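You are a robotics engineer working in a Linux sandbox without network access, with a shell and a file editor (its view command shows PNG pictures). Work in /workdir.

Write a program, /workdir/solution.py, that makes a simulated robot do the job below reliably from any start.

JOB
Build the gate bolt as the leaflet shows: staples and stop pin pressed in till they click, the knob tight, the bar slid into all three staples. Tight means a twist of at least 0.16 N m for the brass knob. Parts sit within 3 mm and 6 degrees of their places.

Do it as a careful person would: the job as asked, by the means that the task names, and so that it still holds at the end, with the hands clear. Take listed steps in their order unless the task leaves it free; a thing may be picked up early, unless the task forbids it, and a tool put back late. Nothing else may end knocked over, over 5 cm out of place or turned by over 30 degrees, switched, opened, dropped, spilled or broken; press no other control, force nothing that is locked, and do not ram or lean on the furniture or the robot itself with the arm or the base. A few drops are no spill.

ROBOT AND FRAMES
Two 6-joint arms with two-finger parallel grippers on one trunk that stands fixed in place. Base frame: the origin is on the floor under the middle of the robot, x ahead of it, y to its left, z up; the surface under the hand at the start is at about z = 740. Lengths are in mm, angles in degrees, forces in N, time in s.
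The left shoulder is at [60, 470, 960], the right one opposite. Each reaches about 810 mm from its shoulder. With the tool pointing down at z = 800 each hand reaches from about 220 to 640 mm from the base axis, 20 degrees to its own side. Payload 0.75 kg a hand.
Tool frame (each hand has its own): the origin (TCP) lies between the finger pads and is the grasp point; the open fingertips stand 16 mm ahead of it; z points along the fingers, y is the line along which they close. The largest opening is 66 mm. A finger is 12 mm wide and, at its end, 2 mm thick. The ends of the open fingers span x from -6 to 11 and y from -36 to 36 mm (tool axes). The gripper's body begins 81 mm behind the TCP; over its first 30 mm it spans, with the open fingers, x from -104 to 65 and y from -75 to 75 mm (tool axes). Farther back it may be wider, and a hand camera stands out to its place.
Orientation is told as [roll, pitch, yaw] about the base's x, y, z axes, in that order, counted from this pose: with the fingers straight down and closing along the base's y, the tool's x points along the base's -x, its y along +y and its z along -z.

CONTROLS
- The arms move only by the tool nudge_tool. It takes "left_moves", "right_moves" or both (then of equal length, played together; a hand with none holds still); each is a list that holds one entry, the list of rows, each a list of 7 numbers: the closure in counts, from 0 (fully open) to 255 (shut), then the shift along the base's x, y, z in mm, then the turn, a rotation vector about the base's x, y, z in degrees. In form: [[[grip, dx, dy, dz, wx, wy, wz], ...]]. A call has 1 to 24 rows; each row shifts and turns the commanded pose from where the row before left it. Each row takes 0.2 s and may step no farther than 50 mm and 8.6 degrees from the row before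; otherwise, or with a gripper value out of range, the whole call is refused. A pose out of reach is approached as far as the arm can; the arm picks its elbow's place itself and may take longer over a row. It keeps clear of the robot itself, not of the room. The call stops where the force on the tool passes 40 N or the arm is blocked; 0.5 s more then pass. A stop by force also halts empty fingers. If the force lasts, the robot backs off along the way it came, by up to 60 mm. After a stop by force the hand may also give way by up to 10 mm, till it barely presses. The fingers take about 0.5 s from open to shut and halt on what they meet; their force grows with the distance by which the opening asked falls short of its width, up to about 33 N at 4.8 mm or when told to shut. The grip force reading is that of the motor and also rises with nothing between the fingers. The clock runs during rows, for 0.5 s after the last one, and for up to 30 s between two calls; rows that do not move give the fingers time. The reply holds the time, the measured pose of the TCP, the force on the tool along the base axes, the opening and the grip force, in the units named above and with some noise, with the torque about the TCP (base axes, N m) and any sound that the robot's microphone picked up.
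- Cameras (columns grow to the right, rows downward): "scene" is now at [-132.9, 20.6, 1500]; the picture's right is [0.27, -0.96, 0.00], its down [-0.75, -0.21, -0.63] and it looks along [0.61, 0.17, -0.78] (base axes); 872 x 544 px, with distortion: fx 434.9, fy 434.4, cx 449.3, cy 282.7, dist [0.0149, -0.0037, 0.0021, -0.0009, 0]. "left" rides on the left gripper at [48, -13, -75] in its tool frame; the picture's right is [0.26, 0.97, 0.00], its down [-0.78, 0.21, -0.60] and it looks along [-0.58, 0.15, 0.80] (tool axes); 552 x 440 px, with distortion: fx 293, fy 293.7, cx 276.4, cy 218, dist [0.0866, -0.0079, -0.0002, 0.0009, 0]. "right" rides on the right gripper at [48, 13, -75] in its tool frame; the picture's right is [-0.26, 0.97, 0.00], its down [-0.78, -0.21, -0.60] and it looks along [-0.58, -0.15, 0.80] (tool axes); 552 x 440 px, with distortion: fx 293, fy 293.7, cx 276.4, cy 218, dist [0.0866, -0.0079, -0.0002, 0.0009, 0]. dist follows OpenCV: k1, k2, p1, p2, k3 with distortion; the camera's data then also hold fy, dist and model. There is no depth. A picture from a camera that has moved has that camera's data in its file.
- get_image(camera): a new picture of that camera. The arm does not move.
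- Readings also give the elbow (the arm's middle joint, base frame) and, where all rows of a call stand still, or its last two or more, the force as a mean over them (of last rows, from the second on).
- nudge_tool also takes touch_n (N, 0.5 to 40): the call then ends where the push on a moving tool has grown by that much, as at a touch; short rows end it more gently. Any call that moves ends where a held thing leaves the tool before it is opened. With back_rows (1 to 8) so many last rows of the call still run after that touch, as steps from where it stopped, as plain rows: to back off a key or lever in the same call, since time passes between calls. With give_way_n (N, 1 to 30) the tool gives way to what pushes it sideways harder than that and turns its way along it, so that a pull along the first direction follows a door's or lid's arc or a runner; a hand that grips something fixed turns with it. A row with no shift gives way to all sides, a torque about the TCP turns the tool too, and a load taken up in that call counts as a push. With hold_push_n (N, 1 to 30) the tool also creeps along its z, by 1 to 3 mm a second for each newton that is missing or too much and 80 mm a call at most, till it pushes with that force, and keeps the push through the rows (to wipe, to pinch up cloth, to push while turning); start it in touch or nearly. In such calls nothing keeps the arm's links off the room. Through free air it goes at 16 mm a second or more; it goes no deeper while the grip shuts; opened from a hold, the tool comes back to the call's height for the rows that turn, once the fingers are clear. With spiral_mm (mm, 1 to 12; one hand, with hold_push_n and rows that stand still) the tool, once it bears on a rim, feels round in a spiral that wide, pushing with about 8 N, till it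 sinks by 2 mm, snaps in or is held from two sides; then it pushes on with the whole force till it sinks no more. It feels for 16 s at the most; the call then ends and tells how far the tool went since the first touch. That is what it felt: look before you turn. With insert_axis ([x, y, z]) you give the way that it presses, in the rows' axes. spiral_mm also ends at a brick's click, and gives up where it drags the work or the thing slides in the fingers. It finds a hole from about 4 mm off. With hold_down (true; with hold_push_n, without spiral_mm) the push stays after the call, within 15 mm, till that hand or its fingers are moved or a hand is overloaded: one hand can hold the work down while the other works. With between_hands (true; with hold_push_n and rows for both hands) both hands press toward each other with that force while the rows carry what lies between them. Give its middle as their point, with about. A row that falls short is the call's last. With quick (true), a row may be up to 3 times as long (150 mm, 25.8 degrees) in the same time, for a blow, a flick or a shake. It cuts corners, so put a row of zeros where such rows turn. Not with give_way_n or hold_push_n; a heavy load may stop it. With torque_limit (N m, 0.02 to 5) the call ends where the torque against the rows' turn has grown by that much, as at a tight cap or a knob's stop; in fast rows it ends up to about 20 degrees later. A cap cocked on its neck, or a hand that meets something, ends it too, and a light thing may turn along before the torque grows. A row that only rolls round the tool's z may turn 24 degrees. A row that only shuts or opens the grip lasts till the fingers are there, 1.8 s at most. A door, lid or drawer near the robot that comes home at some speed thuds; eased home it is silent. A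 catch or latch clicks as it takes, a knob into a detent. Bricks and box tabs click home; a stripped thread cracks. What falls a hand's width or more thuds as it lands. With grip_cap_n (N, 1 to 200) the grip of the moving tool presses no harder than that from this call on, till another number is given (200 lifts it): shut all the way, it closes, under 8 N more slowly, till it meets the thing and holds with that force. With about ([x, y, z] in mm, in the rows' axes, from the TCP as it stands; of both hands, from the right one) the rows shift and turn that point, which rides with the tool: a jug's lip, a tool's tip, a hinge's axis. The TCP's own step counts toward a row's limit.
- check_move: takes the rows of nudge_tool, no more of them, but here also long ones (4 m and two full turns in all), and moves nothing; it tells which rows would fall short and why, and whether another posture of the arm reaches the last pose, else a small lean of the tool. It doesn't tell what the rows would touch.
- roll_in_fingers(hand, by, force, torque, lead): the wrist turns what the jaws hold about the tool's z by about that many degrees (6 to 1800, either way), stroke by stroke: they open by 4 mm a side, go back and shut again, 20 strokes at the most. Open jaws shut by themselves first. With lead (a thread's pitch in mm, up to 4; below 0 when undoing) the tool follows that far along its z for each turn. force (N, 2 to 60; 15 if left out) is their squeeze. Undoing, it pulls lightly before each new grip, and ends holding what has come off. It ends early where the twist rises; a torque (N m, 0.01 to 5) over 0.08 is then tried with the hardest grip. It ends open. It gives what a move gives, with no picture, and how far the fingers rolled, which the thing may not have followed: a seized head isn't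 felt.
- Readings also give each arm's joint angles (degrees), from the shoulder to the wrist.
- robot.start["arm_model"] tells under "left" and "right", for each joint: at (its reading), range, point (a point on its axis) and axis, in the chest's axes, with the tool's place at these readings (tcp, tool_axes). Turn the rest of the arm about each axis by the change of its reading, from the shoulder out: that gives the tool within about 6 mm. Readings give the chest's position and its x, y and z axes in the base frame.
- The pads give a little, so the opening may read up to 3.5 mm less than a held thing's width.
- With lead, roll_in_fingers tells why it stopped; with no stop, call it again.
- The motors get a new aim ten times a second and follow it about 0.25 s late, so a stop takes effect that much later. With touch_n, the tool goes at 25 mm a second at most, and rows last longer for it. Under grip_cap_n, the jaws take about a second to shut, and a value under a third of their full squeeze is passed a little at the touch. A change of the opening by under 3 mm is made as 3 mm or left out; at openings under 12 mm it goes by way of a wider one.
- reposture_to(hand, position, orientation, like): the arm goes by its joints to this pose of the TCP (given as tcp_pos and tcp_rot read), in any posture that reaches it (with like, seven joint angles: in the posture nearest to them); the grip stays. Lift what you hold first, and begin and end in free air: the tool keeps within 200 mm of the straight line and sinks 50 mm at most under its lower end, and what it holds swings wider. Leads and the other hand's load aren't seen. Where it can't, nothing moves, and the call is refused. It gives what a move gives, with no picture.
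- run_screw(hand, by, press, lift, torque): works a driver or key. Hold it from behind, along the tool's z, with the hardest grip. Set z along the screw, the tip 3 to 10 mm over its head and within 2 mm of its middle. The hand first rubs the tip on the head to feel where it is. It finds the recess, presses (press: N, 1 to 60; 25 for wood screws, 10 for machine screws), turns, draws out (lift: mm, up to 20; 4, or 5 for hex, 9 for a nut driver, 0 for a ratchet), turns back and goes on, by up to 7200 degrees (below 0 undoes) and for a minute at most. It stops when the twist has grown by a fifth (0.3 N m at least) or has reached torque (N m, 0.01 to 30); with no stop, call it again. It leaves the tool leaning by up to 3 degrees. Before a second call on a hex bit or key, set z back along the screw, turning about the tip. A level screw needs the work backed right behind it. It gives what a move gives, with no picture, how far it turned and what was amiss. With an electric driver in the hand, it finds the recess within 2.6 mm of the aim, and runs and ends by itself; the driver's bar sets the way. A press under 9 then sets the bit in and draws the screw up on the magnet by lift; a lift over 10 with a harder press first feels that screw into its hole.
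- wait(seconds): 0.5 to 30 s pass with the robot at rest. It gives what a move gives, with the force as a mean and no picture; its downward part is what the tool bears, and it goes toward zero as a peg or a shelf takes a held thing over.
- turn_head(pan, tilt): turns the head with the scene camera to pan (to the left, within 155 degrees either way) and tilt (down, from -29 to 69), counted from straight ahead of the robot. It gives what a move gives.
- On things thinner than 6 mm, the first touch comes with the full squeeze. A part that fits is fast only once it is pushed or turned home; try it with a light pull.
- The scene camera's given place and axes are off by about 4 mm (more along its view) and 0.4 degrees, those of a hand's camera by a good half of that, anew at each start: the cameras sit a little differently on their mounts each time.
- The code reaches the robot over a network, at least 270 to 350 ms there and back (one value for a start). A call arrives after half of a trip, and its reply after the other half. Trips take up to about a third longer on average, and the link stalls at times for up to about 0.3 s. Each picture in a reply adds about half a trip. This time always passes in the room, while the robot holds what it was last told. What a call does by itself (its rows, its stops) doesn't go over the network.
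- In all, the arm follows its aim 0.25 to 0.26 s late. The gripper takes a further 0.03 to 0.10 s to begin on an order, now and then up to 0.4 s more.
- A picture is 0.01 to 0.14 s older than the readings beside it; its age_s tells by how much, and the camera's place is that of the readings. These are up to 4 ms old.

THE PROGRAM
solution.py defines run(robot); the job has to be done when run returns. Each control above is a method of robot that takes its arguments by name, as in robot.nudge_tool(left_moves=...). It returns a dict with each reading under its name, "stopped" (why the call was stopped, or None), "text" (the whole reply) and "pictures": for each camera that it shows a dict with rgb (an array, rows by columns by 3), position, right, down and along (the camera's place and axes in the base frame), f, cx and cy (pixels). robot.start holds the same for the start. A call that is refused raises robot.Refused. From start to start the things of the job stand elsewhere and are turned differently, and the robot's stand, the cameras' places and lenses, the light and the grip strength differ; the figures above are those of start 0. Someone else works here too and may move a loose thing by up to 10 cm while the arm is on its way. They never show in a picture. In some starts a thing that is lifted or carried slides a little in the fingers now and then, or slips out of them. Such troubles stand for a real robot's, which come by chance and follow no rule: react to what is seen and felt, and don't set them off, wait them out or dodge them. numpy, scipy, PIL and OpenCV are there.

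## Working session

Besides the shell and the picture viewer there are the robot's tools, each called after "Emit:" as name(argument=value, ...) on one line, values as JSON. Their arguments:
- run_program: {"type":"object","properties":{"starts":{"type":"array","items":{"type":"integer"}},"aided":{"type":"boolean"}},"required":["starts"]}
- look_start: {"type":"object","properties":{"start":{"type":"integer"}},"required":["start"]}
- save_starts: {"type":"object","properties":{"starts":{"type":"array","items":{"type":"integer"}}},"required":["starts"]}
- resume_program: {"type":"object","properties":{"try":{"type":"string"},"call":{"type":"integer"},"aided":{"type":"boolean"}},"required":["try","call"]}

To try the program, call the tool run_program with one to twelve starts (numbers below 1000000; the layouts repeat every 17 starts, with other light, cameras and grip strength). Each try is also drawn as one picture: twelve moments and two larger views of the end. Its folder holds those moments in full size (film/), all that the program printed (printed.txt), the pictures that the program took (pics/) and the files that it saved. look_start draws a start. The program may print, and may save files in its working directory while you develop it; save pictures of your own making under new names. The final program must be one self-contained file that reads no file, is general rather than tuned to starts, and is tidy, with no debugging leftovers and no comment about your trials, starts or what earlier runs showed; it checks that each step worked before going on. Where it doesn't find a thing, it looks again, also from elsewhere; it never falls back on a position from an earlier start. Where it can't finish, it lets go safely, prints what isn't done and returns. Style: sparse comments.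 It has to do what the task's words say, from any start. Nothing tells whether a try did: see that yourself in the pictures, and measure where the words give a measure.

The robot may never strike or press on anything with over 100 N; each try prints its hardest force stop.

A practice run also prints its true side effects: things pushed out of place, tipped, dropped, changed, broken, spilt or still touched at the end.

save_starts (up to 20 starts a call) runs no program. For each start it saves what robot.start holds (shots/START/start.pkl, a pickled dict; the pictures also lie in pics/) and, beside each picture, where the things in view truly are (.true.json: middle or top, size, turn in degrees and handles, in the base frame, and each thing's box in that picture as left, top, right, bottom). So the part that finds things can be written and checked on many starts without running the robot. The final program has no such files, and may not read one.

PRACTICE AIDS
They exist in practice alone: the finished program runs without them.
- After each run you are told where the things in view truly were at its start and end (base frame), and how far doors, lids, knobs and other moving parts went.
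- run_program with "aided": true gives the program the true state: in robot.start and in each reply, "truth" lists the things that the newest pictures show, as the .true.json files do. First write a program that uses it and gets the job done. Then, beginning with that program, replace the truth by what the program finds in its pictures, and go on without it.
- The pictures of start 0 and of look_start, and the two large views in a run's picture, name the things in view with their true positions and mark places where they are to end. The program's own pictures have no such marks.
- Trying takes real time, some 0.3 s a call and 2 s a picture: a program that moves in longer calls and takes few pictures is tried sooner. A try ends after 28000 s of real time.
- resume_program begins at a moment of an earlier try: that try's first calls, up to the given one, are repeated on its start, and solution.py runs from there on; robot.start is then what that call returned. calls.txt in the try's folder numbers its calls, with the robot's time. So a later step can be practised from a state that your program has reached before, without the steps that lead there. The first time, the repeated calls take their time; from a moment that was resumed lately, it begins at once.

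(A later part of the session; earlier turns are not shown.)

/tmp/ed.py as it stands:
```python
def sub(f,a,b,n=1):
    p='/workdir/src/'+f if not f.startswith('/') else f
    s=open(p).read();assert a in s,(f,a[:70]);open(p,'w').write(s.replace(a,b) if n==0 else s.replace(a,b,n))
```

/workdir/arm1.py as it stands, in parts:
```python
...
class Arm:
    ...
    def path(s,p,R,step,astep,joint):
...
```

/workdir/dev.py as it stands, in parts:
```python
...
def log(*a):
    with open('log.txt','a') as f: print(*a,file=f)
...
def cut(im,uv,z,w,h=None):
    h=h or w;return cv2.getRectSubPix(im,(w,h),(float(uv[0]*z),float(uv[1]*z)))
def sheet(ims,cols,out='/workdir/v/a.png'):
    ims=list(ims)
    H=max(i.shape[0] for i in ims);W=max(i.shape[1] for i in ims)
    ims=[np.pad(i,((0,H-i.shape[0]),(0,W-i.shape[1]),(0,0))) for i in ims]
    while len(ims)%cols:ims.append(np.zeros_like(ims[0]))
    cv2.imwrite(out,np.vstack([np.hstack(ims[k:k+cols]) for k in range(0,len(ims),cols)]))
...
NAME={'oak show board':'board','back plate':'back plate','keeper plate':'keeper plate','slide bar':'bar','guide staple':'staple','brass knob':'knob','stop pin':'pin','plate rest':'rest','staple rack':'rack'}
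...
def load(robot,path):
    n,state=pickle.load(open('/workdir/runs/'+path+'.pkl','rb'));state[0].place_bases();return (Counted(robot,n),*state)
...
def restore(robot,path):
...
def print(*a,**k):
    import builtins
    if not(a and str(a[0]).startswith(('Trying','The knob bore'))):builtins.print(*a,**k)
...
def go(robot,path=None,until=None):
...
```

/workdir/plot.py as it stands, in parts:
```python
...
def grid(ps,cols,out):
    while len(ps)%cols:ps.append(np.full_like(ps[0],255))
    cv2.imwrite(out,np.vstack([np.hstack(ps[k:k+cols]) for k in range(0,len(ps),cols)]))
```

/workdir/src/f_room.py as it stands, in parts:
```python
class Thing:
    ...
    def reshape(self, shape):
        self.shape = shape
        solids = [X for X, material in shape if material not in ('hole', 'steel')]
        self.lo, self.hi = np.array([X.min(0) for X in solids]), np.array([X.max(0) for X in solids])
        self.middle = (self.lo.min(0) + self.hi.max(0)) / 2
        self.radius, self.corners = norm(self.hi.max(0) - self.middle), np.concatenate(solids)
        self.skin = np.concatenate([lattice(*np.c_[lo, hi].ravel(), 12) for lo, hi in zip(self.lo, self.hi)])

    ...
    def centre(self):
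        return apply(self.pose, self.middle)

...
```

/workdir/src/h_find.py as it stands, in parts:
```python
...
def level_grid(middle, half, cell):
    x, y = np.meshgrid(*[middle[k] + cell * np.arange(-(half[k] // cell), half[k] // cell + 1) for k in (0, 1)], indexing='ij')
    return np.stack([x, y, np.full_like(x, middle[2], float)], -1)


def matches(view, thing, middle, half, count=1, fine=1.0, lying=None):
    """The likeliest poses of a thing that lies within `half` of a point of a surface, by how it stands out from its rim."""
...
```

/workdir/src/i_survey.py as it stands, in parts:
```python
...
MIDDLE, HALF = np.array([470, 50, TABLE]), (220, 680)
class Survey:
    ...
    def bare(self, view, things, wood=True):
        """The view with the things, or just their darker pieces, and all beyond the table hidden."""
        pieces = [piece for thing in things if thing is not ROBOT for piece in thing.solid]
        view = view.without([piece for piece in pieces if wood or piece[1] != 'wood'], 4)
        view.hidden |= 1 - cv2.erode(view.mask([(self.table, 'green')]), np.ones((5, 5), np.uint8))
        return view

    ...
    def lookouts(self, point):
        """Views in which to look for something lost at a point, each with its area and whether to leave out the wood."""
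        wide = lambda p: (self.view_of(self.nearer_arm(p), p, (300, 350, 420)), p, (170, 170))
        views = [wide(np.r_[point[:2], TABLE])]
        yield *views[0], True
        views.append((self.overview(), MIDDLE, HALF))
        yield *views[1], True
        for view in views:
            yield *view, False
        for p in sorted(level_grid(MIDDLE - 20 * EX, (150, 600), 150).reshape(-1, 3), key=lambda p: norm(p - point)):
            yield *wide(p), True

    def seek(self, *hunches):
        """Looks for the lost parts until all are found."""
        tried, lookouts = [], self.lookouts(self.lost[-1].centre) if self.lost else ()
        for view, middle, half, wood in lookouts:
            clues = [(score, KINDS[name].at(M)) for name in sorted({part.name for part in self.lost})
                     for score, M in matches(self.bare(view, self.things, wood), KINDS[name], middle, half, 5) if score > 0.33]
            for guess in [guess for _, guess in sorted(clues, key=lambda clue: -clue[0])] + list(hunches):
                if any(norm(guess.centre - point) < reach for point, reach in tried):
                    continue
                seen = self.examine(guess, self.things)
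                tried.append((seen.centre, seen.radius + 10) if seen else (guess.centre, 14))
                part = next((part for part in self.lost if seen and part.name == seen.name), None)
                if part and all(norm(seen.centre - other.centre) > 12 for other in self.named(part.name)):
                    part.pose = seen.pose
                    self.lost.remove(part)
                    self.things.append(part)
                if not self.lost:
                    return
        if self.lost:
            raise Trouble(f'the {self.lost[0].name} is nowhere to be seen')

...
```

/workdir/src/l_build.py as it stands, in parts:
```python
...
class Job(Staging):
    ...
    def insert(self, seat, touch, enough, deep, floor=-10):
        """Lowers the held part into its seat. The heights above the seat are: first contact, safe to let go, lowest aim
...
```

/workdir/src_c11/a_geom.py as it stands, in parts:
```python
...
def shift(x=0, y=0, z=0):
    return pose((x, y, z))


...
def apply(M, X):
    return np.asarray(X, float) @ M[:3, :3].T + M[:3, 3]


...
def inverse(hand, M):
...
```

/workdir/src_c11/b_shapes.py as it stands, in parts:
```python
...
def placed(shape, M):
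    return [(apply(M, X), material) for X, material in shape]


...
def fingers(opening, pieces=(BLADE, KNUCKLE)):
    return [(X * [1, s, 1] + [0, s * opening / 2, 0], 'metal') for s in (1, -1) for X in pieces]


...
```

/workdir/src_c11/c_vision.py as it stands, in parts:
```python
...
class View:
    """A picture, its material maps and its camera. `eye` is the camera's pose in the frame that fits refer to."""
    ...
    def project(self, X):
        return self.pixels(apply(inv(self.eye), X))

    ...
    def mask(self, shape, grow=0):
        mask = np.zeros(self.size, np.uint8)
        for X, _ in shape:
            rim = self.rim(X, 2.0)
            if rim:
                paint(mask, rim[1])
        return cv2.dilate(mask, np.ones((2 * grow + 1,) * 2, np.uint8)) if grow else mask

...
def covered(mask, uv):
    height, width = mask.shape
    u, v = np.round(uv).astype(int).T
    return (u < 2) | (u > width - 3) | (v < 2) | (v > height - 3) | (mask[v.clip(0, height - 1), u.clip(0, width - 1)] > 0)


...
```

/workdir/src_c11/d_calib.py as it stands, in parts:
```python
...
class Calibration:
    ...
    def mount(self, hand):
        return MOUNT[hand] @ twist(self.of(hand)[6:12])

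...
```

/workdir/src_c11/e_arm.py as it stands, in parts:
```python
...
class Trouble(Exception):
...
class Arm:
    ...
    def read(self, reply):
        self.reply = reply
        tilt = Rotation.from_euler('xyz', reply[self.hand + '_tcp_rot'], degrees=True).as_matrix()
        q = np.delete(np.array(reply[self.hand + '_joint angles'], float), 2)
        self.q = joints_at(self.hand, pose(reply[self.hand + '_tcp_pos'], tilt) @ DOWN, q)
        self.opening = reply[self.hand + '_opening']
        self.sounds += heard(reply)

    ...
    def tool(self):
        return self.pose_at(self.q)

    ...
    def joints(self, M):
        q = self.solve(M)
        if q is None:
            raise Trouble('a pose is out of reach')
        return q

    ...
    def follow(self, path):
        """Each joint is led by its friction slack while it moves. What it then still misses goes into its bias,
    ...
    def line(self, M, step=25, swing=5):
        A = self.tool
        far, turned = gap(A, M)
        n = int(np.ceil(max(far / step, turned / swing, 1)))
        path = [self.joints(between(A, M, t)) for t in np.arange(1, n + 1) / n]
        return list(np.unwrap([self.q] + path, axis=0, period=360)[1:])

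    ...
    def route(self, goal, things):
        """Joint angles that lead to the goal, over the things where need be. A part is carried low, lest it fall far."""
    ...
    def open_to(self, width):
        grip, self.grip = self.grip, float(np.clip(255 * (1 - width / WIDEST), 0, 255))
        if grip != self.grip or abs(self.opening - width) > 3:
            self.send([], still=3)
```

View /workdir/v/a.png

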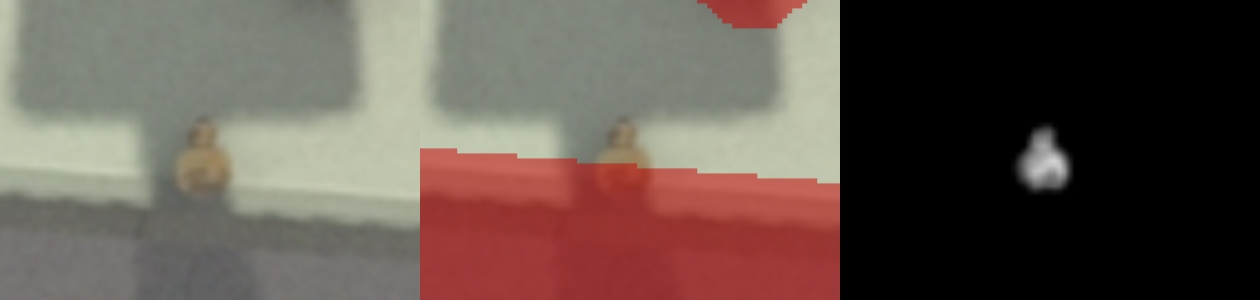

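```bash
cd /workdir && cat src/e_arm.py && sed -n 1,75p src/l_build.py
```

```text
REACH, WIDEST, EMPTY = 585.0, 65.9, 1.2
SLACK = np.array([0.26, 0.76, 0.34, 0.1, 0.06, 0.24])
LIMITS = np.array([(-170, -90, 15, -175, 5, -175), (170, 85, 172, 175, 122, 175)])
STIFFNESS = np.array([80, 220, 260, 55, 75, 30]) * RAD


class Trouble(Exception):
    pass


def heard(reply):
    return [line for line in reply['text'].splitlines() if line.startswith('heard')]


class Arm:
    """One arm. Poses given to it and taken from it are true poses, corrected by its calibration."""

    def __init__(self, robot, hand, cal, sounds):
        self.robot, self.hand, self.cal, self.sounds, self.grip = robot, hand, cal, sounds, 0
        self.part = self.hold = self.taken = None
        self.field = View(robot.start['pictures'][hand]).seen_from(MOUNT[hand]).without(fingers(66), 4)
        self.read(robot.start)
        self.aim, self.bias = self.q.copy(), np.zeros(6)

    def read(self, reply):
        self.reply = reply
        tilt = Rotation.from_euler('xyz', reply[self.hand + '_tcp_rot'], degrees=True).as_matrix()
        q = np.delete(np.array(reply[self.hand + '_joint angles'], float), 2)
        self.q = joints_at(self.hand, pose(reply[self.hand + '_tcp_pos'], tilt) @ DOWN, q)
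        self.opening = reply[self.hand + '_opening']
        self.sounds += heard(reply)

    @property
    def tool(self):
        return self.pose_at(self.q)

    @property
    def tip(self):
        return apply(self.tool, TIP)

    def pose_at(self, q):
        return self.cal.base[self.hand] @ forward(self.hand, q + self.cal.of(self.hand)[:6])[0]

    def solve(self, M):
        q = inverse(self.hand, self.cal.unbase[self.hand] @ M)
        return None if q is None else q - self.cal.of(self.hand)[:6]

    def joints(self, M):
        q = self.solve(M)
        if q is None:
            raise Trouble('a pose is out of reach')
        return q

    def ease(self, *poses):
        """How far the postures stay from the joints' limits and from a straight elbow or wrist, in degrees."""
        least = 90
        for M in poses:
            q = self.solve(M)
            if q is None:
                return -90
            waist, lift, elbow, roll, pitch, spin = q.tolist()
            least = min(least, 120 - abs(waist), 2 * (66 - lift), lift + 60, elbow - 36, 165 - elbow,
                        160 - abs(roll), 1.5 * (pitch - 16), 121 - pitch, 168 - abs(spin))
        return least

    def sees(self, M, X):
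        """The share of some points that the camera has in view past the open fingers."""
        return 1 - covered(self.field.hidden, self.field.project(apply(inv(M), X))).mean()

    def look(self):
        reply = self.robot.get_image(camera=self.hand)
        self.sounds += heard(reply)
        view = View(reply['pictures'][self.hand])
        view.camera, view.state = self.hand, joints_at(self.hand, view.told @ inv(MOUNT[self.hand]), self.q)
        view.eye = self.cal.eye(self.hand, view.state)[0]
        view.tool = view.eye @ inv(self.cal.mount(self.hand))
        view.hidden = view.mask(placed(fingers(self.opening), view.tool), 3)
        return view

    def send(self, aims, still=0, **options):
        """Commands a series of joint angles. Returns why the move was stopped, if it was."""
        steps, last = [], self.aim
        for aim in aims:
            poses = [forward(self.hand, q)[0] for q in [last] + self.sweep(aim, last, 45, 8)]
            steps += [np.r_[b[:3, 3] - a[:3, 3], rotvec(b[:3, :3] @ a[:3, :3].T)] for a, b in zip(poses, poses[1:])]
            last = aim
        rows = [[float(self.grip)] + [round(float(x), 3) for x in step] for step in steps + [np.zeros(6)] * still]
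        self.aim = last
        for k in range(0, len(rows), 24):
            self.read(self.robot.nudge_tool(**{self.hand + '_moves': [rows[k:k + 24]]}, **options))
            if self.reply['stopped'] or 'out of reach' in self.reply['text']:
                self.aim, self.bias = self.q.copy(), np.zeros(6)
                return self.reply['stopped'] or 'it fell short'

    def follow(self, path):
        """Each joint is led by its friction slack while it moves. What it then still misses goes into its bias,
        though only in part where it may be noise."""
        points = forward(self.hand, path[-1])[1]
        slack = SLACK * [1, 0.2 + 0.8 * norm((points[3] - points[0])[:2]) / 480, 1, 1, 1, 1]
        lead, last, aims = np.zeros(6), self.q, []
        for q in path:
            step = q - last
            lead = lead + np.clip(abs(step) / 0.05, 0, 1) ** 2 * (np.sign(step) * slack - lead)
            aims.append(q + self.bias + lead)
            last = q
        stopped = self.send(aims + [aims[-1]] * 2 + [path[-1] + self.bias])
        if stopped:
            raise Trouble(f'the {self.hand} arm was stopped: {stopped}')
        miss = path[-1] - self.q
        self.bias = self.bias + miss * (1 - 0.6 * np.exp(-np.mean(miss ** 2) / 0.3 ** 2))

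    def line(self, M, step=25, swing=5):
        A = self.tool
        far, turned = gap(A, M)
        n = int(np.ceil(max(far / step, turned / swing, 1)))
        path = [self.joints(between(A, M, t)) for t in np.arange(1, n + 1) / n]
        return list(np.unwrap([self.q] + path, axis=0, period=360)[1:])

    def sweep(self, q1, q0=None, step=35, swing=6.5):
        q0 = self.q if q0 is None else q0
        parts = 8 if abs(q1 - q0).max() > 10 else 1
        poses = [forward(self.hand, q0 + (q1 - q0) * t)[0] for t in np.linspace(0, 1, parts + 1)]
        rate = max(max(far / step, turned / swing) for far, turned in map(gap, poses, poses[1:]))
        n = int(np.ceil(max(parts * rate, 1)))
        return [q0 + (q1 - q0) * t for t in np.arange(1, n + 1) / n]

    def raised(self, q, height):
        """The joints for the same pose higher up, drawn in as far as the reach demands."""
        M = shift(z=height) @ self.pose_at(q)
        wrist = apply(M, -HAND * EZ) - shoulder(self.hand)
        M[:3, 3] -= wrist * max(0, 1 - REACH / norm(wrist))
        return np.clip(q + wrap(self.joints(M) - q), *LIMITS) if height else q

    def levelled(self, q0, q1):
        """A sweep in which the height of the fingertips changes evenly."""
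        path = [q0] + self.sweep(q1, q0)
        heights = np.array([apply(self.pose_at(q), TIP)[2] for q in path])
        errors = np.linspace(heights[0], heights[-1], len(path)) - heights
        return [self.raised(q, error) for q, error in zip(path[1:-1], errors[1:-1])] + [q1]

    def route(self, goal, things):
        """Joint angles that lead to the goal, over the things where need be. A part is carried low, lest it fall far."""
        load = apply(self.hold, self.part.skin) if self.part else finger_points(WIDEST * (1 - self.grip / 255))
        ends = np.r_[finger_points(self.opening), load]

        def room(path):
            poses = [self.pose_at(q) for q in path]
            return min(clearance(spread(poses, BODY), things), clearance(spread(poses, ends), things) + 12 * bool(self.part))

        lifts = {height: self.sweep(self.raised(self.q, height)) for height in (0, 20, 45, 80, 140, 200)}
        drops = {height: self.sweep(self.raised(goal, height), goal)[::-1] + [goal] for height in lifts}
        need, best = min(30, room([self.q]) - 1, room([goal]) - 1), None
        for rise, fall in sorted(itertools.product(lifts, drops), key=lambda pair: max(pair) + sum(pair)):
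            lift, drop = lifts[rise] if rise else [], drops[fall][1:] if fall else []
            middle = self.levelled(lifts[rise][-1], drops[fall][0])
            margin = min(room(middle) - max(need, min(35, 10 + 2.5 * len(middle))), room(lift + middle[-1:] + drop) - need)
            if best is None or margin > best[0]:
                best = margin, lift + middle + drop
            if margin >= 0:
                break
        return best[1]

    def travel(self, M, things):
        self.follow(self.route(self.joints(M), things))

    def miss(self, M, point=TIP):
        return np.r_[apply(M, point) - apply(self.tool, point), rotvec(M[:3, :3] @ self.tool[:3, :3].T)]

    def trim(self, M, point, tolerance):
        """The joint angles that bring a point of the tool to its place, moving the stickier joints least."""
        A, points, axes = forward(self.hand, self.q + self.cal.of(self.hand)[:6])
        J = np.c_[np.cross(axes, apply(A, point) - points) * RAD, axes].T / tolerance[:, None]
        miss, best = self.miss(M, point) / tolerance, None
        for big in itertools.product((0, 1), repeat=3):
            free = np.r_[big, 1, 1, 1]
            step = solve((J * free).T @ (J * free) + 0.1 * np.eye(6), (J * free).T @ miss)
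            cost = norm(miss - J @ step) ** 2 + 0.35 * sum(big)
            if best is None or cost < best[0]:
                best = cost, self.q + step
        return best[1]

    def settle(self, M, within, height, point=TIP):
        """Corrects the pose until it is near enough, asking for less with each try."""
        tolerance = np.array([within, within, height, 1.5 * within + 0.3, 1.5 * within + 0.3, within + 0.1])
        for leniency in (1, 1, 1, 1, 1.2, 1.4, 1.6, 1.9, 2.3, 3):
            miss = self.miss(M, point)
            if max(norm(miss[:2]) / within, *abs(miss / tolerance)) < leniency:
                return
            far = norm(miss[:3]) > 4 or norm(miss[3:]) > 3
            self.follow(self.line(M, 8, 3) if far else [self.trim(M, point, tolerance)])
        raise Trouble(f'the {self.hand} hand does not get to its place')

    def creep(self, M, point=TIP, step=2.5, way=-EZ):
        """Goes along a way to a pose in small, corrected steps until it meets something. Returns how far it stays short."""
        free, stalls = self.bias, 0
        short = self.miss(M, point)[:3] @ way
        while short > 0.4 and stalls < 3:
            self.follow([self.trim(pose(-way * max(short - step, -0.5)) @ M, point, np.array([0.6, 0.6, 0.7, 1.2, 1.2, 0.7]))])
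            short, before = self.miss(M, point)[:3] @ way, short
            stalls = stalls + 1 if before - short < 0.5 else 0
            if before - short > 0.6 * step:
                free = self.bias
        self.relax(free)
        return short

    def glide(self, A, B, step=12):
        """Follows the line from one pose to another in corrected steps."""
        n = int(np.ceil(max(gap(A, B)[0] / step, 1)))
        for t in np.arange(1, n + 1) / n:
            self.follow(self.line(between(A, B, t), 4))

    def shove(self, M, way, length):
        """Pushes along a line from a pose, in ever smaller steps. Returns how far it got."""
        gone = lambda: -self.miss(M)[:3] @ way
        for _ in range(int(length / 6) + 9):
            if length - gone() < 0.6:
                break
            self.follow(self.line(pose(way * (gone() + min(0.6 * (length - gone()) + 0.3, 9))) @ M, 3))
        return gone()

    def relax(self, bias):
        self.bias = bias
        self.send([self.q + bias], still=1)

    def rise(self, height, back=0):
        self.follow(self.line(self.pose_at(self.raised(self.joints(self.tool @ shift(z=-back)), height)), 12))

    def lean(self, force, point=TIP):
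        """The joint offsets that make a point of the tool push with a force."""
        M, points, axes = forward(self.hand, self.q)
        return np.cross(axes, apply(M, point) - points) @ force / 1000 / STIFFNESS

    def open_to(self, width):
        grip, self.grip = self.grip, float(np.clip(255 * (1 - width / WIDEST), 0, 255))
        if grip != self.grip or abs(self.opening - width) > 3:
            self.send([], still=3)


# Twists on the knob beyond the wrist's own friction, in N m: the one aimed at and the least that counts as tight.
FIRM, TIGHT = 0.28, 0.19


class Job(Staging):
    def __init__(self, robot):
        super().__init__(robot)
        self.todo, self.built, self.troubled = list(self.steps()), {}, False
        self.destined, self.wipes = (None, None), 0

    def over(self, seat, height):
        return shift(z=height) @ self.board.pose @ seat @ inv(self.builder.hold)

    def sight(self):
        arm = self.builder
        view = arm.look()
        self.see_hold(arm, view)
        self.see_board(view.without(placed(arm.part.shape, view.tool @ arm.hold), 4))

    def insert(self, seat, touch, enough, deep, floor=-10):
        """Lowers the held part into its seat. The heights above the seat are: first contact, safe to let go, lowest aim
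        and lowest possible. The camera judges depth least well, so further tries go nearer and farther."""
        arm = self.builder
        arm.travel(self.over(seat, touch + 28), self.things)
        for offset in (0, 1.6, -1.6, 0, 3.2, -3.2):
            arm.settle(self.over(seat, touch + 10), 2, 3)
            self.sight()
            if min(arm.ease(self.over(seat, enough)), self.leeway(self.over(seat, enough), arm.opening)) < -5:
                raise Trouble(f'the {arm.part.name} has swung too far in the fingers')
            point = apply(arm.hold, (0, 0, arm.part.lo[:, 2].min()))
            ray = (apply(arm.tool, point) - apply(arm.tool, MOUNT[arm.hand][:3, 3])) * [1, 1, 0]
            aside = pose(offset * ray / norm(ray))
            arm.settle(aside @ self.over(seat, touch + 3), 0.7, 1.5, point)
            if floor < deep + arm.creep(aside @ self.over(seat, deep), point) < enough:
                return
            arm.rise(10)
        raise Trouble(f'the {arm.part.name} does not go in')

    def build_in(self, part, seat):
        """Counts a part as belonging to the board from now on."""
        self.things = self.besides(part)
        self.built[seat[0, 3], part.name] = part, seat
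        self.reshape_board()

    def reshape_board(self):
        self.board.reshape(BOARD + [piece for part, seat in self.built.values() for piece in placed(part.shape, seat)])

    def put_in(self, part, seats, heights):
        seat = self.fetch(part, seats, seats)
        if seat is None:
            return self.seat_of(part, seats)
        self.destined = part, seat
        self.insert(seat, *heights)
        self.release(self.builder)
        self.builder.rise(25, 15)
        return seat

    def lay_plate(self, name, x):
        part = self.named(name)[0]
        seat = self.put_in(part, [shift(x) @ turn(z=yaw) for yaw in (0, 180)], (8.6, 3.3, 0))
        self.locate(part)
        if self.seat_of(part, [seat, seat @ turn(z=180)]) is None:
            raise Trouble(f'the {name} does not lie on its pegs')
        self.build_in(part, seat)

    def stand_in(self, name, seats, heights):
        def effort(part):
            if self.seat_of(part, seats) is not None:
                return 0
            return norm(part.centre - shoulder(self.builder.hand)) + 300 * (not self.plan_mount(part, self.seatings(part, seats)))

        part = min(self.named(name), key=effort)
        self.build_in(part, self.put_in(part, seats, heights))
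```

```bash
cd /workdir && cat > /tmp/k2.py <<'E'
import sys;sys.path.insert(0,'/workdir')
from dev import *
R='/workdir/runs/061_start158'
job=pickle.load(open(R+'/ck_end.pkl','rb'))
def pic(n):
    d=json.load(open(f'{R}/pics/{n}.json'));d['rgb']=cv2.imread(f'{R}/pics/{n}.png')[:,:,::-1].copy();return d
names=sorted((os.path.basename(f)[:-4] for f in glob.glob(R+'/pics/*.png')),key=lambda n:int(n.split('_')[0]))
K=KINDS['knob'];ims=[]
for n in [n for n in names if 690<int(n.split('_')[0])<775]:
    cam=n.split('_')[1];v=View(pic(n))
    if cam=='scene':v.eye=job.cal.eye('scene',v.told)[0]
    else:
        a=job.left if cam=='left' else job.right
        M=v.told@inv(MOUNT[cam]);q=inverse(cam,M);v.eye=job.cal.eye(cam,q)[0];v.hidden=v.mask(placed(fingers(66),v.eye@inv(job.cal.mount(cam))),3)
    out=[]
    for wood in(True,False):
        b=job.bare(v,job.things,wood)
        out.append([(round(s,2),K.at(M).centre[:2].round().tolist()) for s,M in matches(b,K,MIDDLE,HALF,3) if s>.1])
    print(n,out)
    uv=v.project(np.array([263.,130,753]))
    if not covered(v.hidden,uv[None])[0] and cam!='scene':
        im=cv2.resize((255*(v.rgb[:,:,::-1]/255)**.6).astype(np.uint8),None,fx=3,fy=3,interpolation=cv2.INTER_CUBIC)
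        h=cv2.resize(b.hidden*255,None,fx=3,fy=3,interpolation=cv2.INTER_NEAREST);im[h>0]=im[h>0]*.8+np.uint8([0,0,40])
        ims.append(cut(im,uv,3,300))
sheet(ims[:8],4)
E
python3 /tmp/k2.py
```

```text
695_left [[], []]
697_left [[], [(0.13, [440.0, 452.0]), (0.13, [496.0, 332.0]), (0.12, [492.0, 380.0])]]
719_left [[], []]
721_left [[], [(0.12, [482.0, 356.0]), (0.11, [496.0, 334.0])]]
725_right [[(0.28, [306.0, -178.0]), (0.25, [292.0, -196.0])], [(0.28, [306.0, -178.0]), (0.25, [292.0, -196.0]), (0.16, [358.0, -126.0])]]
727_right [[(0.31, [304.0, -180.0]), (0.28, [294.0, -200.0]), (0.14, [318.0, -162.0])], [(0.31, [304.0, -180.0]), (0.28, [294.0, -200.0]), (0.14, [318.0, -162.0])]]
732_left [[(0.23, [300.0, -188.0]), (0.17, [286.0, -208.0]), (0.17, [316.0, -172.0])], [(0.23, [300.0, -188.0]), (0.17, [286.0, -208.0]), (0.15, [316.0, -172.0])]]
751_scene [[(0.23, [260.0, 134.0])], [(0.23, [260.0, 134.0]), (0.13, [504.0, 86.0]), (0.13, [366.0, 478.0])]]
753_right [[], [(0.11, [378.0, 86.0]), (0.11, [416.0, 140.0]), (0.1, [390.0, 66.0])]]
755_right [[], [(0.12, [358.0, -66.0]), (0.11, [356.0, -276.0])]]
757_right [[], [(0.11, [392.0, -214.0]), (0.11, [354.0, -182.0]), (0.1, [392.0, -240.0])]]
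759_scene [[(0.23, [260.0, 134.0])], [(0.23, [260.0, 134.0]), (0.13, [350.0, -278.0]), (0.13, [504.0, 86.0])]]
763_left [[], [(0.14, [384.0, 72.0]), (0.14, [490.0, 90.0]), (0.12, [394.0, -286.0])]]
767_right [[], [(0.14, [392.0, 72.0]), (0.13, [360.0, -146.0]), (0.12, [392.0, -146.0])]]
769_right [[], [(0.11, [570.0, 180.0]), (0.11, [498.0, 102.0]), (0.11, [438.0, 30.0])]]
771_right [[], []]
774_left [[(0.19, [262.0, 132.0])], [(0.19, [262.0, 132.0]), (0.11, [498.0, 92.0]), (0.11, [568.0, 166.0])]]
```

View /workdir/v/a.png

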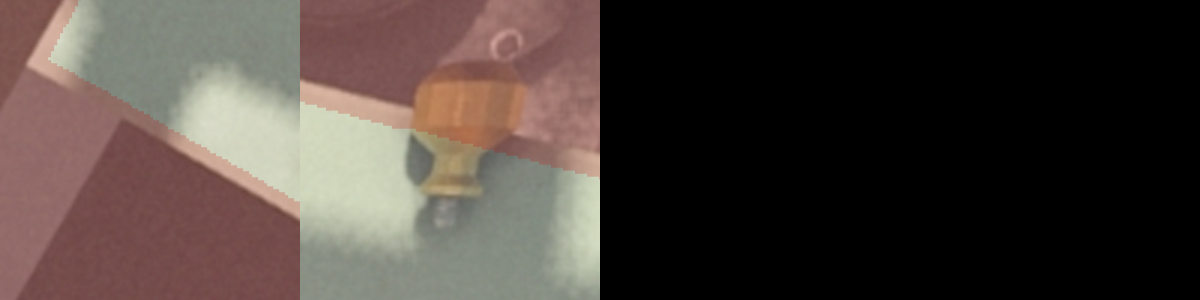

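```bash
cd /workdir && cat > /tmp/k3.py <<'E'
import sys;sys.path.insert(0,'/workdir')
from dev import *
for run,lo,hi in(('061_start158',751,840),('060_start126',900,1000),('060_start150',900,1000)):
    R='/workdir/runs/'+run
    job=pickle.load(open(R+'/ck_end.pkl','rb'))
    def pic(n):
        d=json.load(open(f'{R}/pics/{n}.json'));d['rgb']=cv2.imread(f'{R}/pics/{n}.png')[:,:,::-1].copy();return d
    names=sorted((os.path.basename(f)[:-4] for f in glob.glob(R+'/pics/*.png')),key=lambda n:int(n.split('_')[0]))
    S={k:[] for k in('staple','pin','keeper plate','bar','knob')};N=0
    for n in [n for n in names if lo<int(n.split('_')[0])<hi][:36]:
        cam=n.split('_')[1];v=View(pic(n));N+=1
        if cam=='scene':v.eye=job.cal.eye('scene',v.told)[0]
        else:
            M=v.told@inv(MOUNT[cam]);q=inverse(cam,M)
            if q is None:continue
            v.eye=job.cal.eye(cam,q)[0];v.hidden=v.mask(placed(fingers(66),v.eye@inv(job.cal.mount(cam))),3)
        b=job.bare(v,job.things,True)
        d=v.eye[:3,2];mid=v.eye[:3,3]+d*(TABLE-v.eye[2,3])/d[2]
        for k in S:S[k]+=[(s,KINDS[k].at(M).centre) for s,M in matches(b,KINDS[k],*((MIDDLE,HALF) if cam=='scene' else (mid,(170,170))),5)]
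    def cnt(L,t):
        P=[]
        for s,p in L:
            if s>t and all(norm(p-q)>14 for q in P):P.append(p)
        return len(P)
    print(run,N,{k:[cnt(S[k],t) for t in(.33,.28,.23,.2,.16)] for k in S})
E
python3 /tmp/k3.py
```

```text
061_start158 32 {'staple': [1, 7, 20, 32, 74], 'pin': [2, 15, 46, 69, 114], 'keeper plate': [0, 0, 0, 0, 0], 'bar': [0, 0, 0, 0, 0], 'knob': [0, 0, 1, 1, 1]}
060_start126 27 {'staple': [4, 9, 19, 23, 42], 'pin': [7, 16, 23, 33, 66], 'keeper plate': [0, 0, 0, 0, 2], 'bar': [0, 0, 0, 0, 0], 'knob': [0, 0, 0, 0, 0]}
060_start150 36 {'staple': [34, 38, 42, 44, 52], 'pin': [31, 36, 44, 48, 52], 'keeper plate': [0, 0, 2, 5, 9], 'bar': [0, 0, 0, 2, 9], 'knob': [0, 0, 0, 0, 0]}
```

```bash
cd /workdir && cp -r src src_c12 && cd /tmp && cat > /tmp/e1.py <<'E'
from ed import sub
sub('i_survey.py',"""        for p in sorted(level_grid(MIDDLE - 20 * EX, (150, 600), 150).reshape(-1, 3), key=lambda p: norm(p - point)):
""","""        grid = level_grid(MIDDLE + self.random.uniform((-50, -40, 0), (0, 40, 0)), (150, 600), 150)
        for p in sorted(grid.reshape(-1, 3), key=lambda p: norm(p - point)):
""",1)
sub('i_survey.py',"""                     for score, M in matches(self.bare(view, self.things, wood), KINDS[name], middle, half, 5) if score > 0.33]
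""","""                     for score, M in matches(self.bare(view, self.things, wood), KINDS[name], middle, half, 5)
                     if score > (0.33 if name in SMALL else 0.17)]
""",1)
E
cat /tmp/ed.py; python3 /tmp/e1.py; cd /workdir; diff -r src src_c12; grep -n "ck screw" runs/061_start158/log.txt; cat > solution.py <<'E'
import sys;sys.path.insert(0,'/workdir')
from dev import *
def run(robot):go(robot,'061_start158/ck_screw_the_knob_in')
E
```

```text
def sub(f,a,b,n=1):
    p='/workdir/src/'+f if not f.startswith('/') else f
    s=open(p).read();assert a in s,(f,a[:70]);open(p,'w').write(s.replace(a,b) if n==0 else s.replace(a,b,n))
diff -r src/i_survey.py src_c12/i_survey.py
234,235c234
<         grid = level_grid(MIDDLE + self.random.uniform((-50, -40, 0), (0, 40, 0)), (150, 600), 150)
<         for p in sorted(grid.reshape(-1, 3), key=lambda p: norm(p - point)):
---
>         for p in sorted(level_grid(MIDDLE - 20 * EX, (150, 600), 150).reshape(-1, 3), key=lambda p: norm(p - point)):
243,244c242
<                      for score, M in matches(self.bare(view, self.things, wood), KINDS[name], middle, half, 5)
<                      if score > (0.33 if name in SMALL else 0.17)]
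---
>                      for score, M in matches(self.bare(view, self.things, wood), KINDS[name], middle, half, 5) if score > 0.33]
586:=== ck screw_the_knob_in 661
```

```bash
cd /workdir && cat >> dev.py <<'E'
def again(robot,path,n):
    """go on from a checkpoint's knowledge at another call of the same try"""
    job=restore(robot,path);job.robot.n=n
    for a in job.arms:
        a.read(robot.start);a.aim=a.q+a.bias;a.grip=float(np.clip(255*(1-a.opening/WIDEST),0,255))
    job.troubled=True;pickle.dump(job,open('ck_again.pkl','wb'));return go(robot,os.path.basename(os.getcwd())+'/ck_again')
E
cat > solution.py <<'E'
import sys;sys.path.insert(0,'/workdir')
from dev import *
def run(robot):again(robot,'061_start158/ck_end',690)
E
sed -n 686,692p runs/061_start158/calls.txt
```

```text
686 1562.2 s nudge_tool
687 1564.4 s nudge_tool
688 1565.9 s nudge_tool
689 1571.6 s nudge_tool
690 1573.5 s nudge_tool
691 1573.8 s get_image
692 1578.3 s nudge_tool
```

Emit:
resume_program(try="061_start158", call=690)

```text
start 158: the program ran to its end; ended at 2436 s after 355 calls; force stops 0; side effects: none; picture: runs/062_start158/film.png
truly, at the start (base frame, mm): oak show board middle [561.0, 76.0, 758.0], turned -93.0 degrees; back plate middle [429.0, 516.0, 756.0], turned -12.0 degrees; keeper plate middle [331.0, 182.0, 742.0], turned -77.0 degrees; slide bar middle [439.0, 348.0, 756.0], turned 97.0 degrees; guide staple middle [328.0, 82.0, 747.0], turned 113.0 degrees; guide staple middle [445.0, 92.0, 747.0], turned 44.0 degrees; guide staple middle [552.0, -176.0, 747.0], turned -156.0 degrees; brass knob middle [304.0, -191.0, 753.0], turned -82.0 degrees; stop pin middle [435.0, -180.0, 748.0], turned 162.0 degrees; staple rack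 middle [370.0, -180.0, 752.0], turned -90.0 degrees; plate rest middle [432.0, 418.0, 747.0], turned -83.0 degrees
truly, at the end (base frame, mm): oak show board middle [500.0, 162.0, 758.0], turned -128.0 degrees; back plate middle [505.0, 170.0, 770.0], turned 52.0 degrees; keeper plate middle [437.0, 82.0, 770.0], turned 52.0 degrees; slide bar middle [487.0, 147.0, 779.0], turned -128.0 degrees; guide staple middle [534.0, 206.0, 774.0], turned -128.0 degrees; guide staple middle [478.0, 135.0, 774.0], turned -128.0 degrees; guide staple middle [437.0, 82.0, 774.0], turned 52.0 degrees; brass knob middle [498.0, 161.0, 797.0], turned -34.0 degrees; stop pin middle [577.0, 261.0, 771.0], turned 45.0 degrees; plate rest middle [432.0, 418.0, 747.0], turned -83.0 degrees; staple rack middle [371.0, -180.0, 752.0], turned -90.0 degrees
BUILT
```

```bash
cd /workdir; W=150 ./L 062_start158 'open_to|travel|send|settle|fit\[|see_board|tw ' | head -40; cat solution.py
```

```text
##### screw_the_knob_in 690 t 1573.5 real 0 cpu 1
=== ck screw_the_knob_in 690
690 > recover
  690 > let_go left
  690-691 let_go 
  691 > let_go right
  691-692 let_go 
  692-693 review 
  693 > seek knob[ 336 -173 753]
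    696-700 examine knob[ 336 -173 753] cpu2.8
    702-707 examine knob[260 134 753] => knob[261 131 752] 
  693-707 seek cpu4.9
690-707 recover cpu5.8
707-707 knob_height knob[261 131 752] => inf 
707 > fetch knob[261 131 752] 
  707-711 examine knob[261 131 752] => knob[261 131 753] 
  711 > move knob[261 131 753] (grip(z[ 0.77 0. -0.64],o42,w1.00),grip(z[ 0.77 0. -0.64],o35,w0.80))
    711-711 plan_move knob[261 131 753] (grip(z[ 0.77 0. -0.64],o42,w1.00),grip(z[ 0.77 0. -0.64],o35,w0.80)) () => (left,grip(z[0.98 0. 0.21],o42,w0.
    711 > pick left knob[261 131 753] grip(z[0.98 0. 0.21],o42,w0.83) @[-12.8 0. 13. ]
      714-714 confirm View knob[261 131 753] 
      716-721 creep @[259.6 130.7 762.2] [ 3.5 0. 16.2] 4.50 [ 0. -0. -1.] => -1.59 miss [ 1.9 -0.1 1.6 0.3 -0.2 0.1] F[1.5, 0.0, -1.8] 
    711-725 pick 
    725 > put_down left @[339. 132. 740.]
      727-731 creep @[339.5 132.9 761.3] => -0.13 miss [ 0.1 -0.3 0.2 -0.1 0.1 -0.1] F[-1.0, 0.0, -1.3] 
    725-733 put_down 
  711-733 move => True cpu6.3
  733-738 examine knob[339 132 753] => knob[338 131 753] 
  738 > pick left knob[338 131 753] grip(z[ 0.77 0. -0.64],o42,w1.00) @[-12.8 0. 13. ]
    742-742 confirm View knob[338 131 753] 
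    744-748 creep @[347.1 147.2 761.3] [ 3.5 0. 16.2] 4.50 [ 0. -0. -1.] => -0.03 miss [ 0.2 0. 0. 0.2 -0.7 0.1] F[-2.7, 1.6, 0.1] 
  738-751 pick 
707-751 fetch => @[ 2.4 0.3 17. ] cpu8.8
751 > insert @[ 2.4 0.3 17. ] 7 6.85 3 4
  754-755 sight 
  756-761 creep @[499.5 169.9 819.2] [24.9 0.1 30.3] => 3.28 miss [-0.4 -0.1 -3.4 0.7 0.1 -0.1] F[-5.5, 0.9, -1.9] 
751-761 insert 
763-768 knob_height knob[497 163 804] => 6.26 
768 > tighten knob[497 163 804]
  778-783 turn_knob [-0. -0. -0. -0. -0. -1.] 0.15 => 0 
import sys;sys.path.insert(0,'/workdir')
from dev import *
def run(robot):again(robot,'061_start158/ck_end',690)
```

```bash
cd /workdir && cat >> dev.py <<'E'
_tv1=Arm.travel
def _tv2(a,M,things):
    J=TR.get('scatter')
    if J and a.part and a.part.name!='board' and TR['job_step'] not in J['done'] and J['rng'].random()<J['p'].get(a.part.name,0):
        path=a.route(a.joints(M),things);k=max(1,int(len(path)*J['rng'].uniform(0,.9)));J['done'].add(TR['job_step'])
        a.follow(path[:k]);where=apply(a.tool@a.hold,a.part.middle)
        a.grip=float(np.clip(255*(1-(a.opening+16)/WIDEST),0,255));a.follow(path[k:k+5] or path[-1:]);a.follow(a.line(shift(z=20)@a.tool));a.open_to(0)
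        a.robot.wait(seconds=3);r=a.robot.get_image(camera='scene');T=[(t['centre'],t['tilt']) for t in r.get('truth',[]) if NAME.get(t['name'])==a.part.name]
        log('INJECT',a.robot.n,a.part.name,'at',where.round(),'truth',T);raise Trouble('injected drop')
    return _tv1(a,M,things)
Arm.travel=_tv2
def scatter(robot,**p):
    TR['scatter']=dict(p={k.replace('_',' '):v for k,v in p.items()},done=set(),rng=np.random.default_rng(int(os.getcwd().split('start')[-1])));TR['patience']=22
E
cat > solution.py <<'E'
import sys;sys.path.insert(0,'/workdir')
from dev import *
def run(robot):
    scatter(robot,knob=.9,pin=.9,bar=.6,back_plate=.5,keeper_plate=.5,staple=.2);go(robot)
E
cat I
```

```text
#!/bin/bash
for d in "$@"; do echo == $d; grep -E 'INJECT|WIPED|TROUBLE|> drag|pop|seek => !!' runs/$d/log.txt | grep -v 'injected drop' | grep -v 'recover =>' | sed "s/('board', \[-\?[0-2].0, -\?[0-2].0[^)]*),* *//; s/('staple', \[[-0-9., ]*, 6.0\], 0),* *//g; s/the \(left\|right\) arm was stopped: stopped in row [0-9]* ([a-z ]*): //; s/; the commanded.*//; s/^ *//; s/\.0\b//g; s/'staple', //g; s/truth//; s/cpu.*//; s/=> !! the//" | cut -c1-130; done
```

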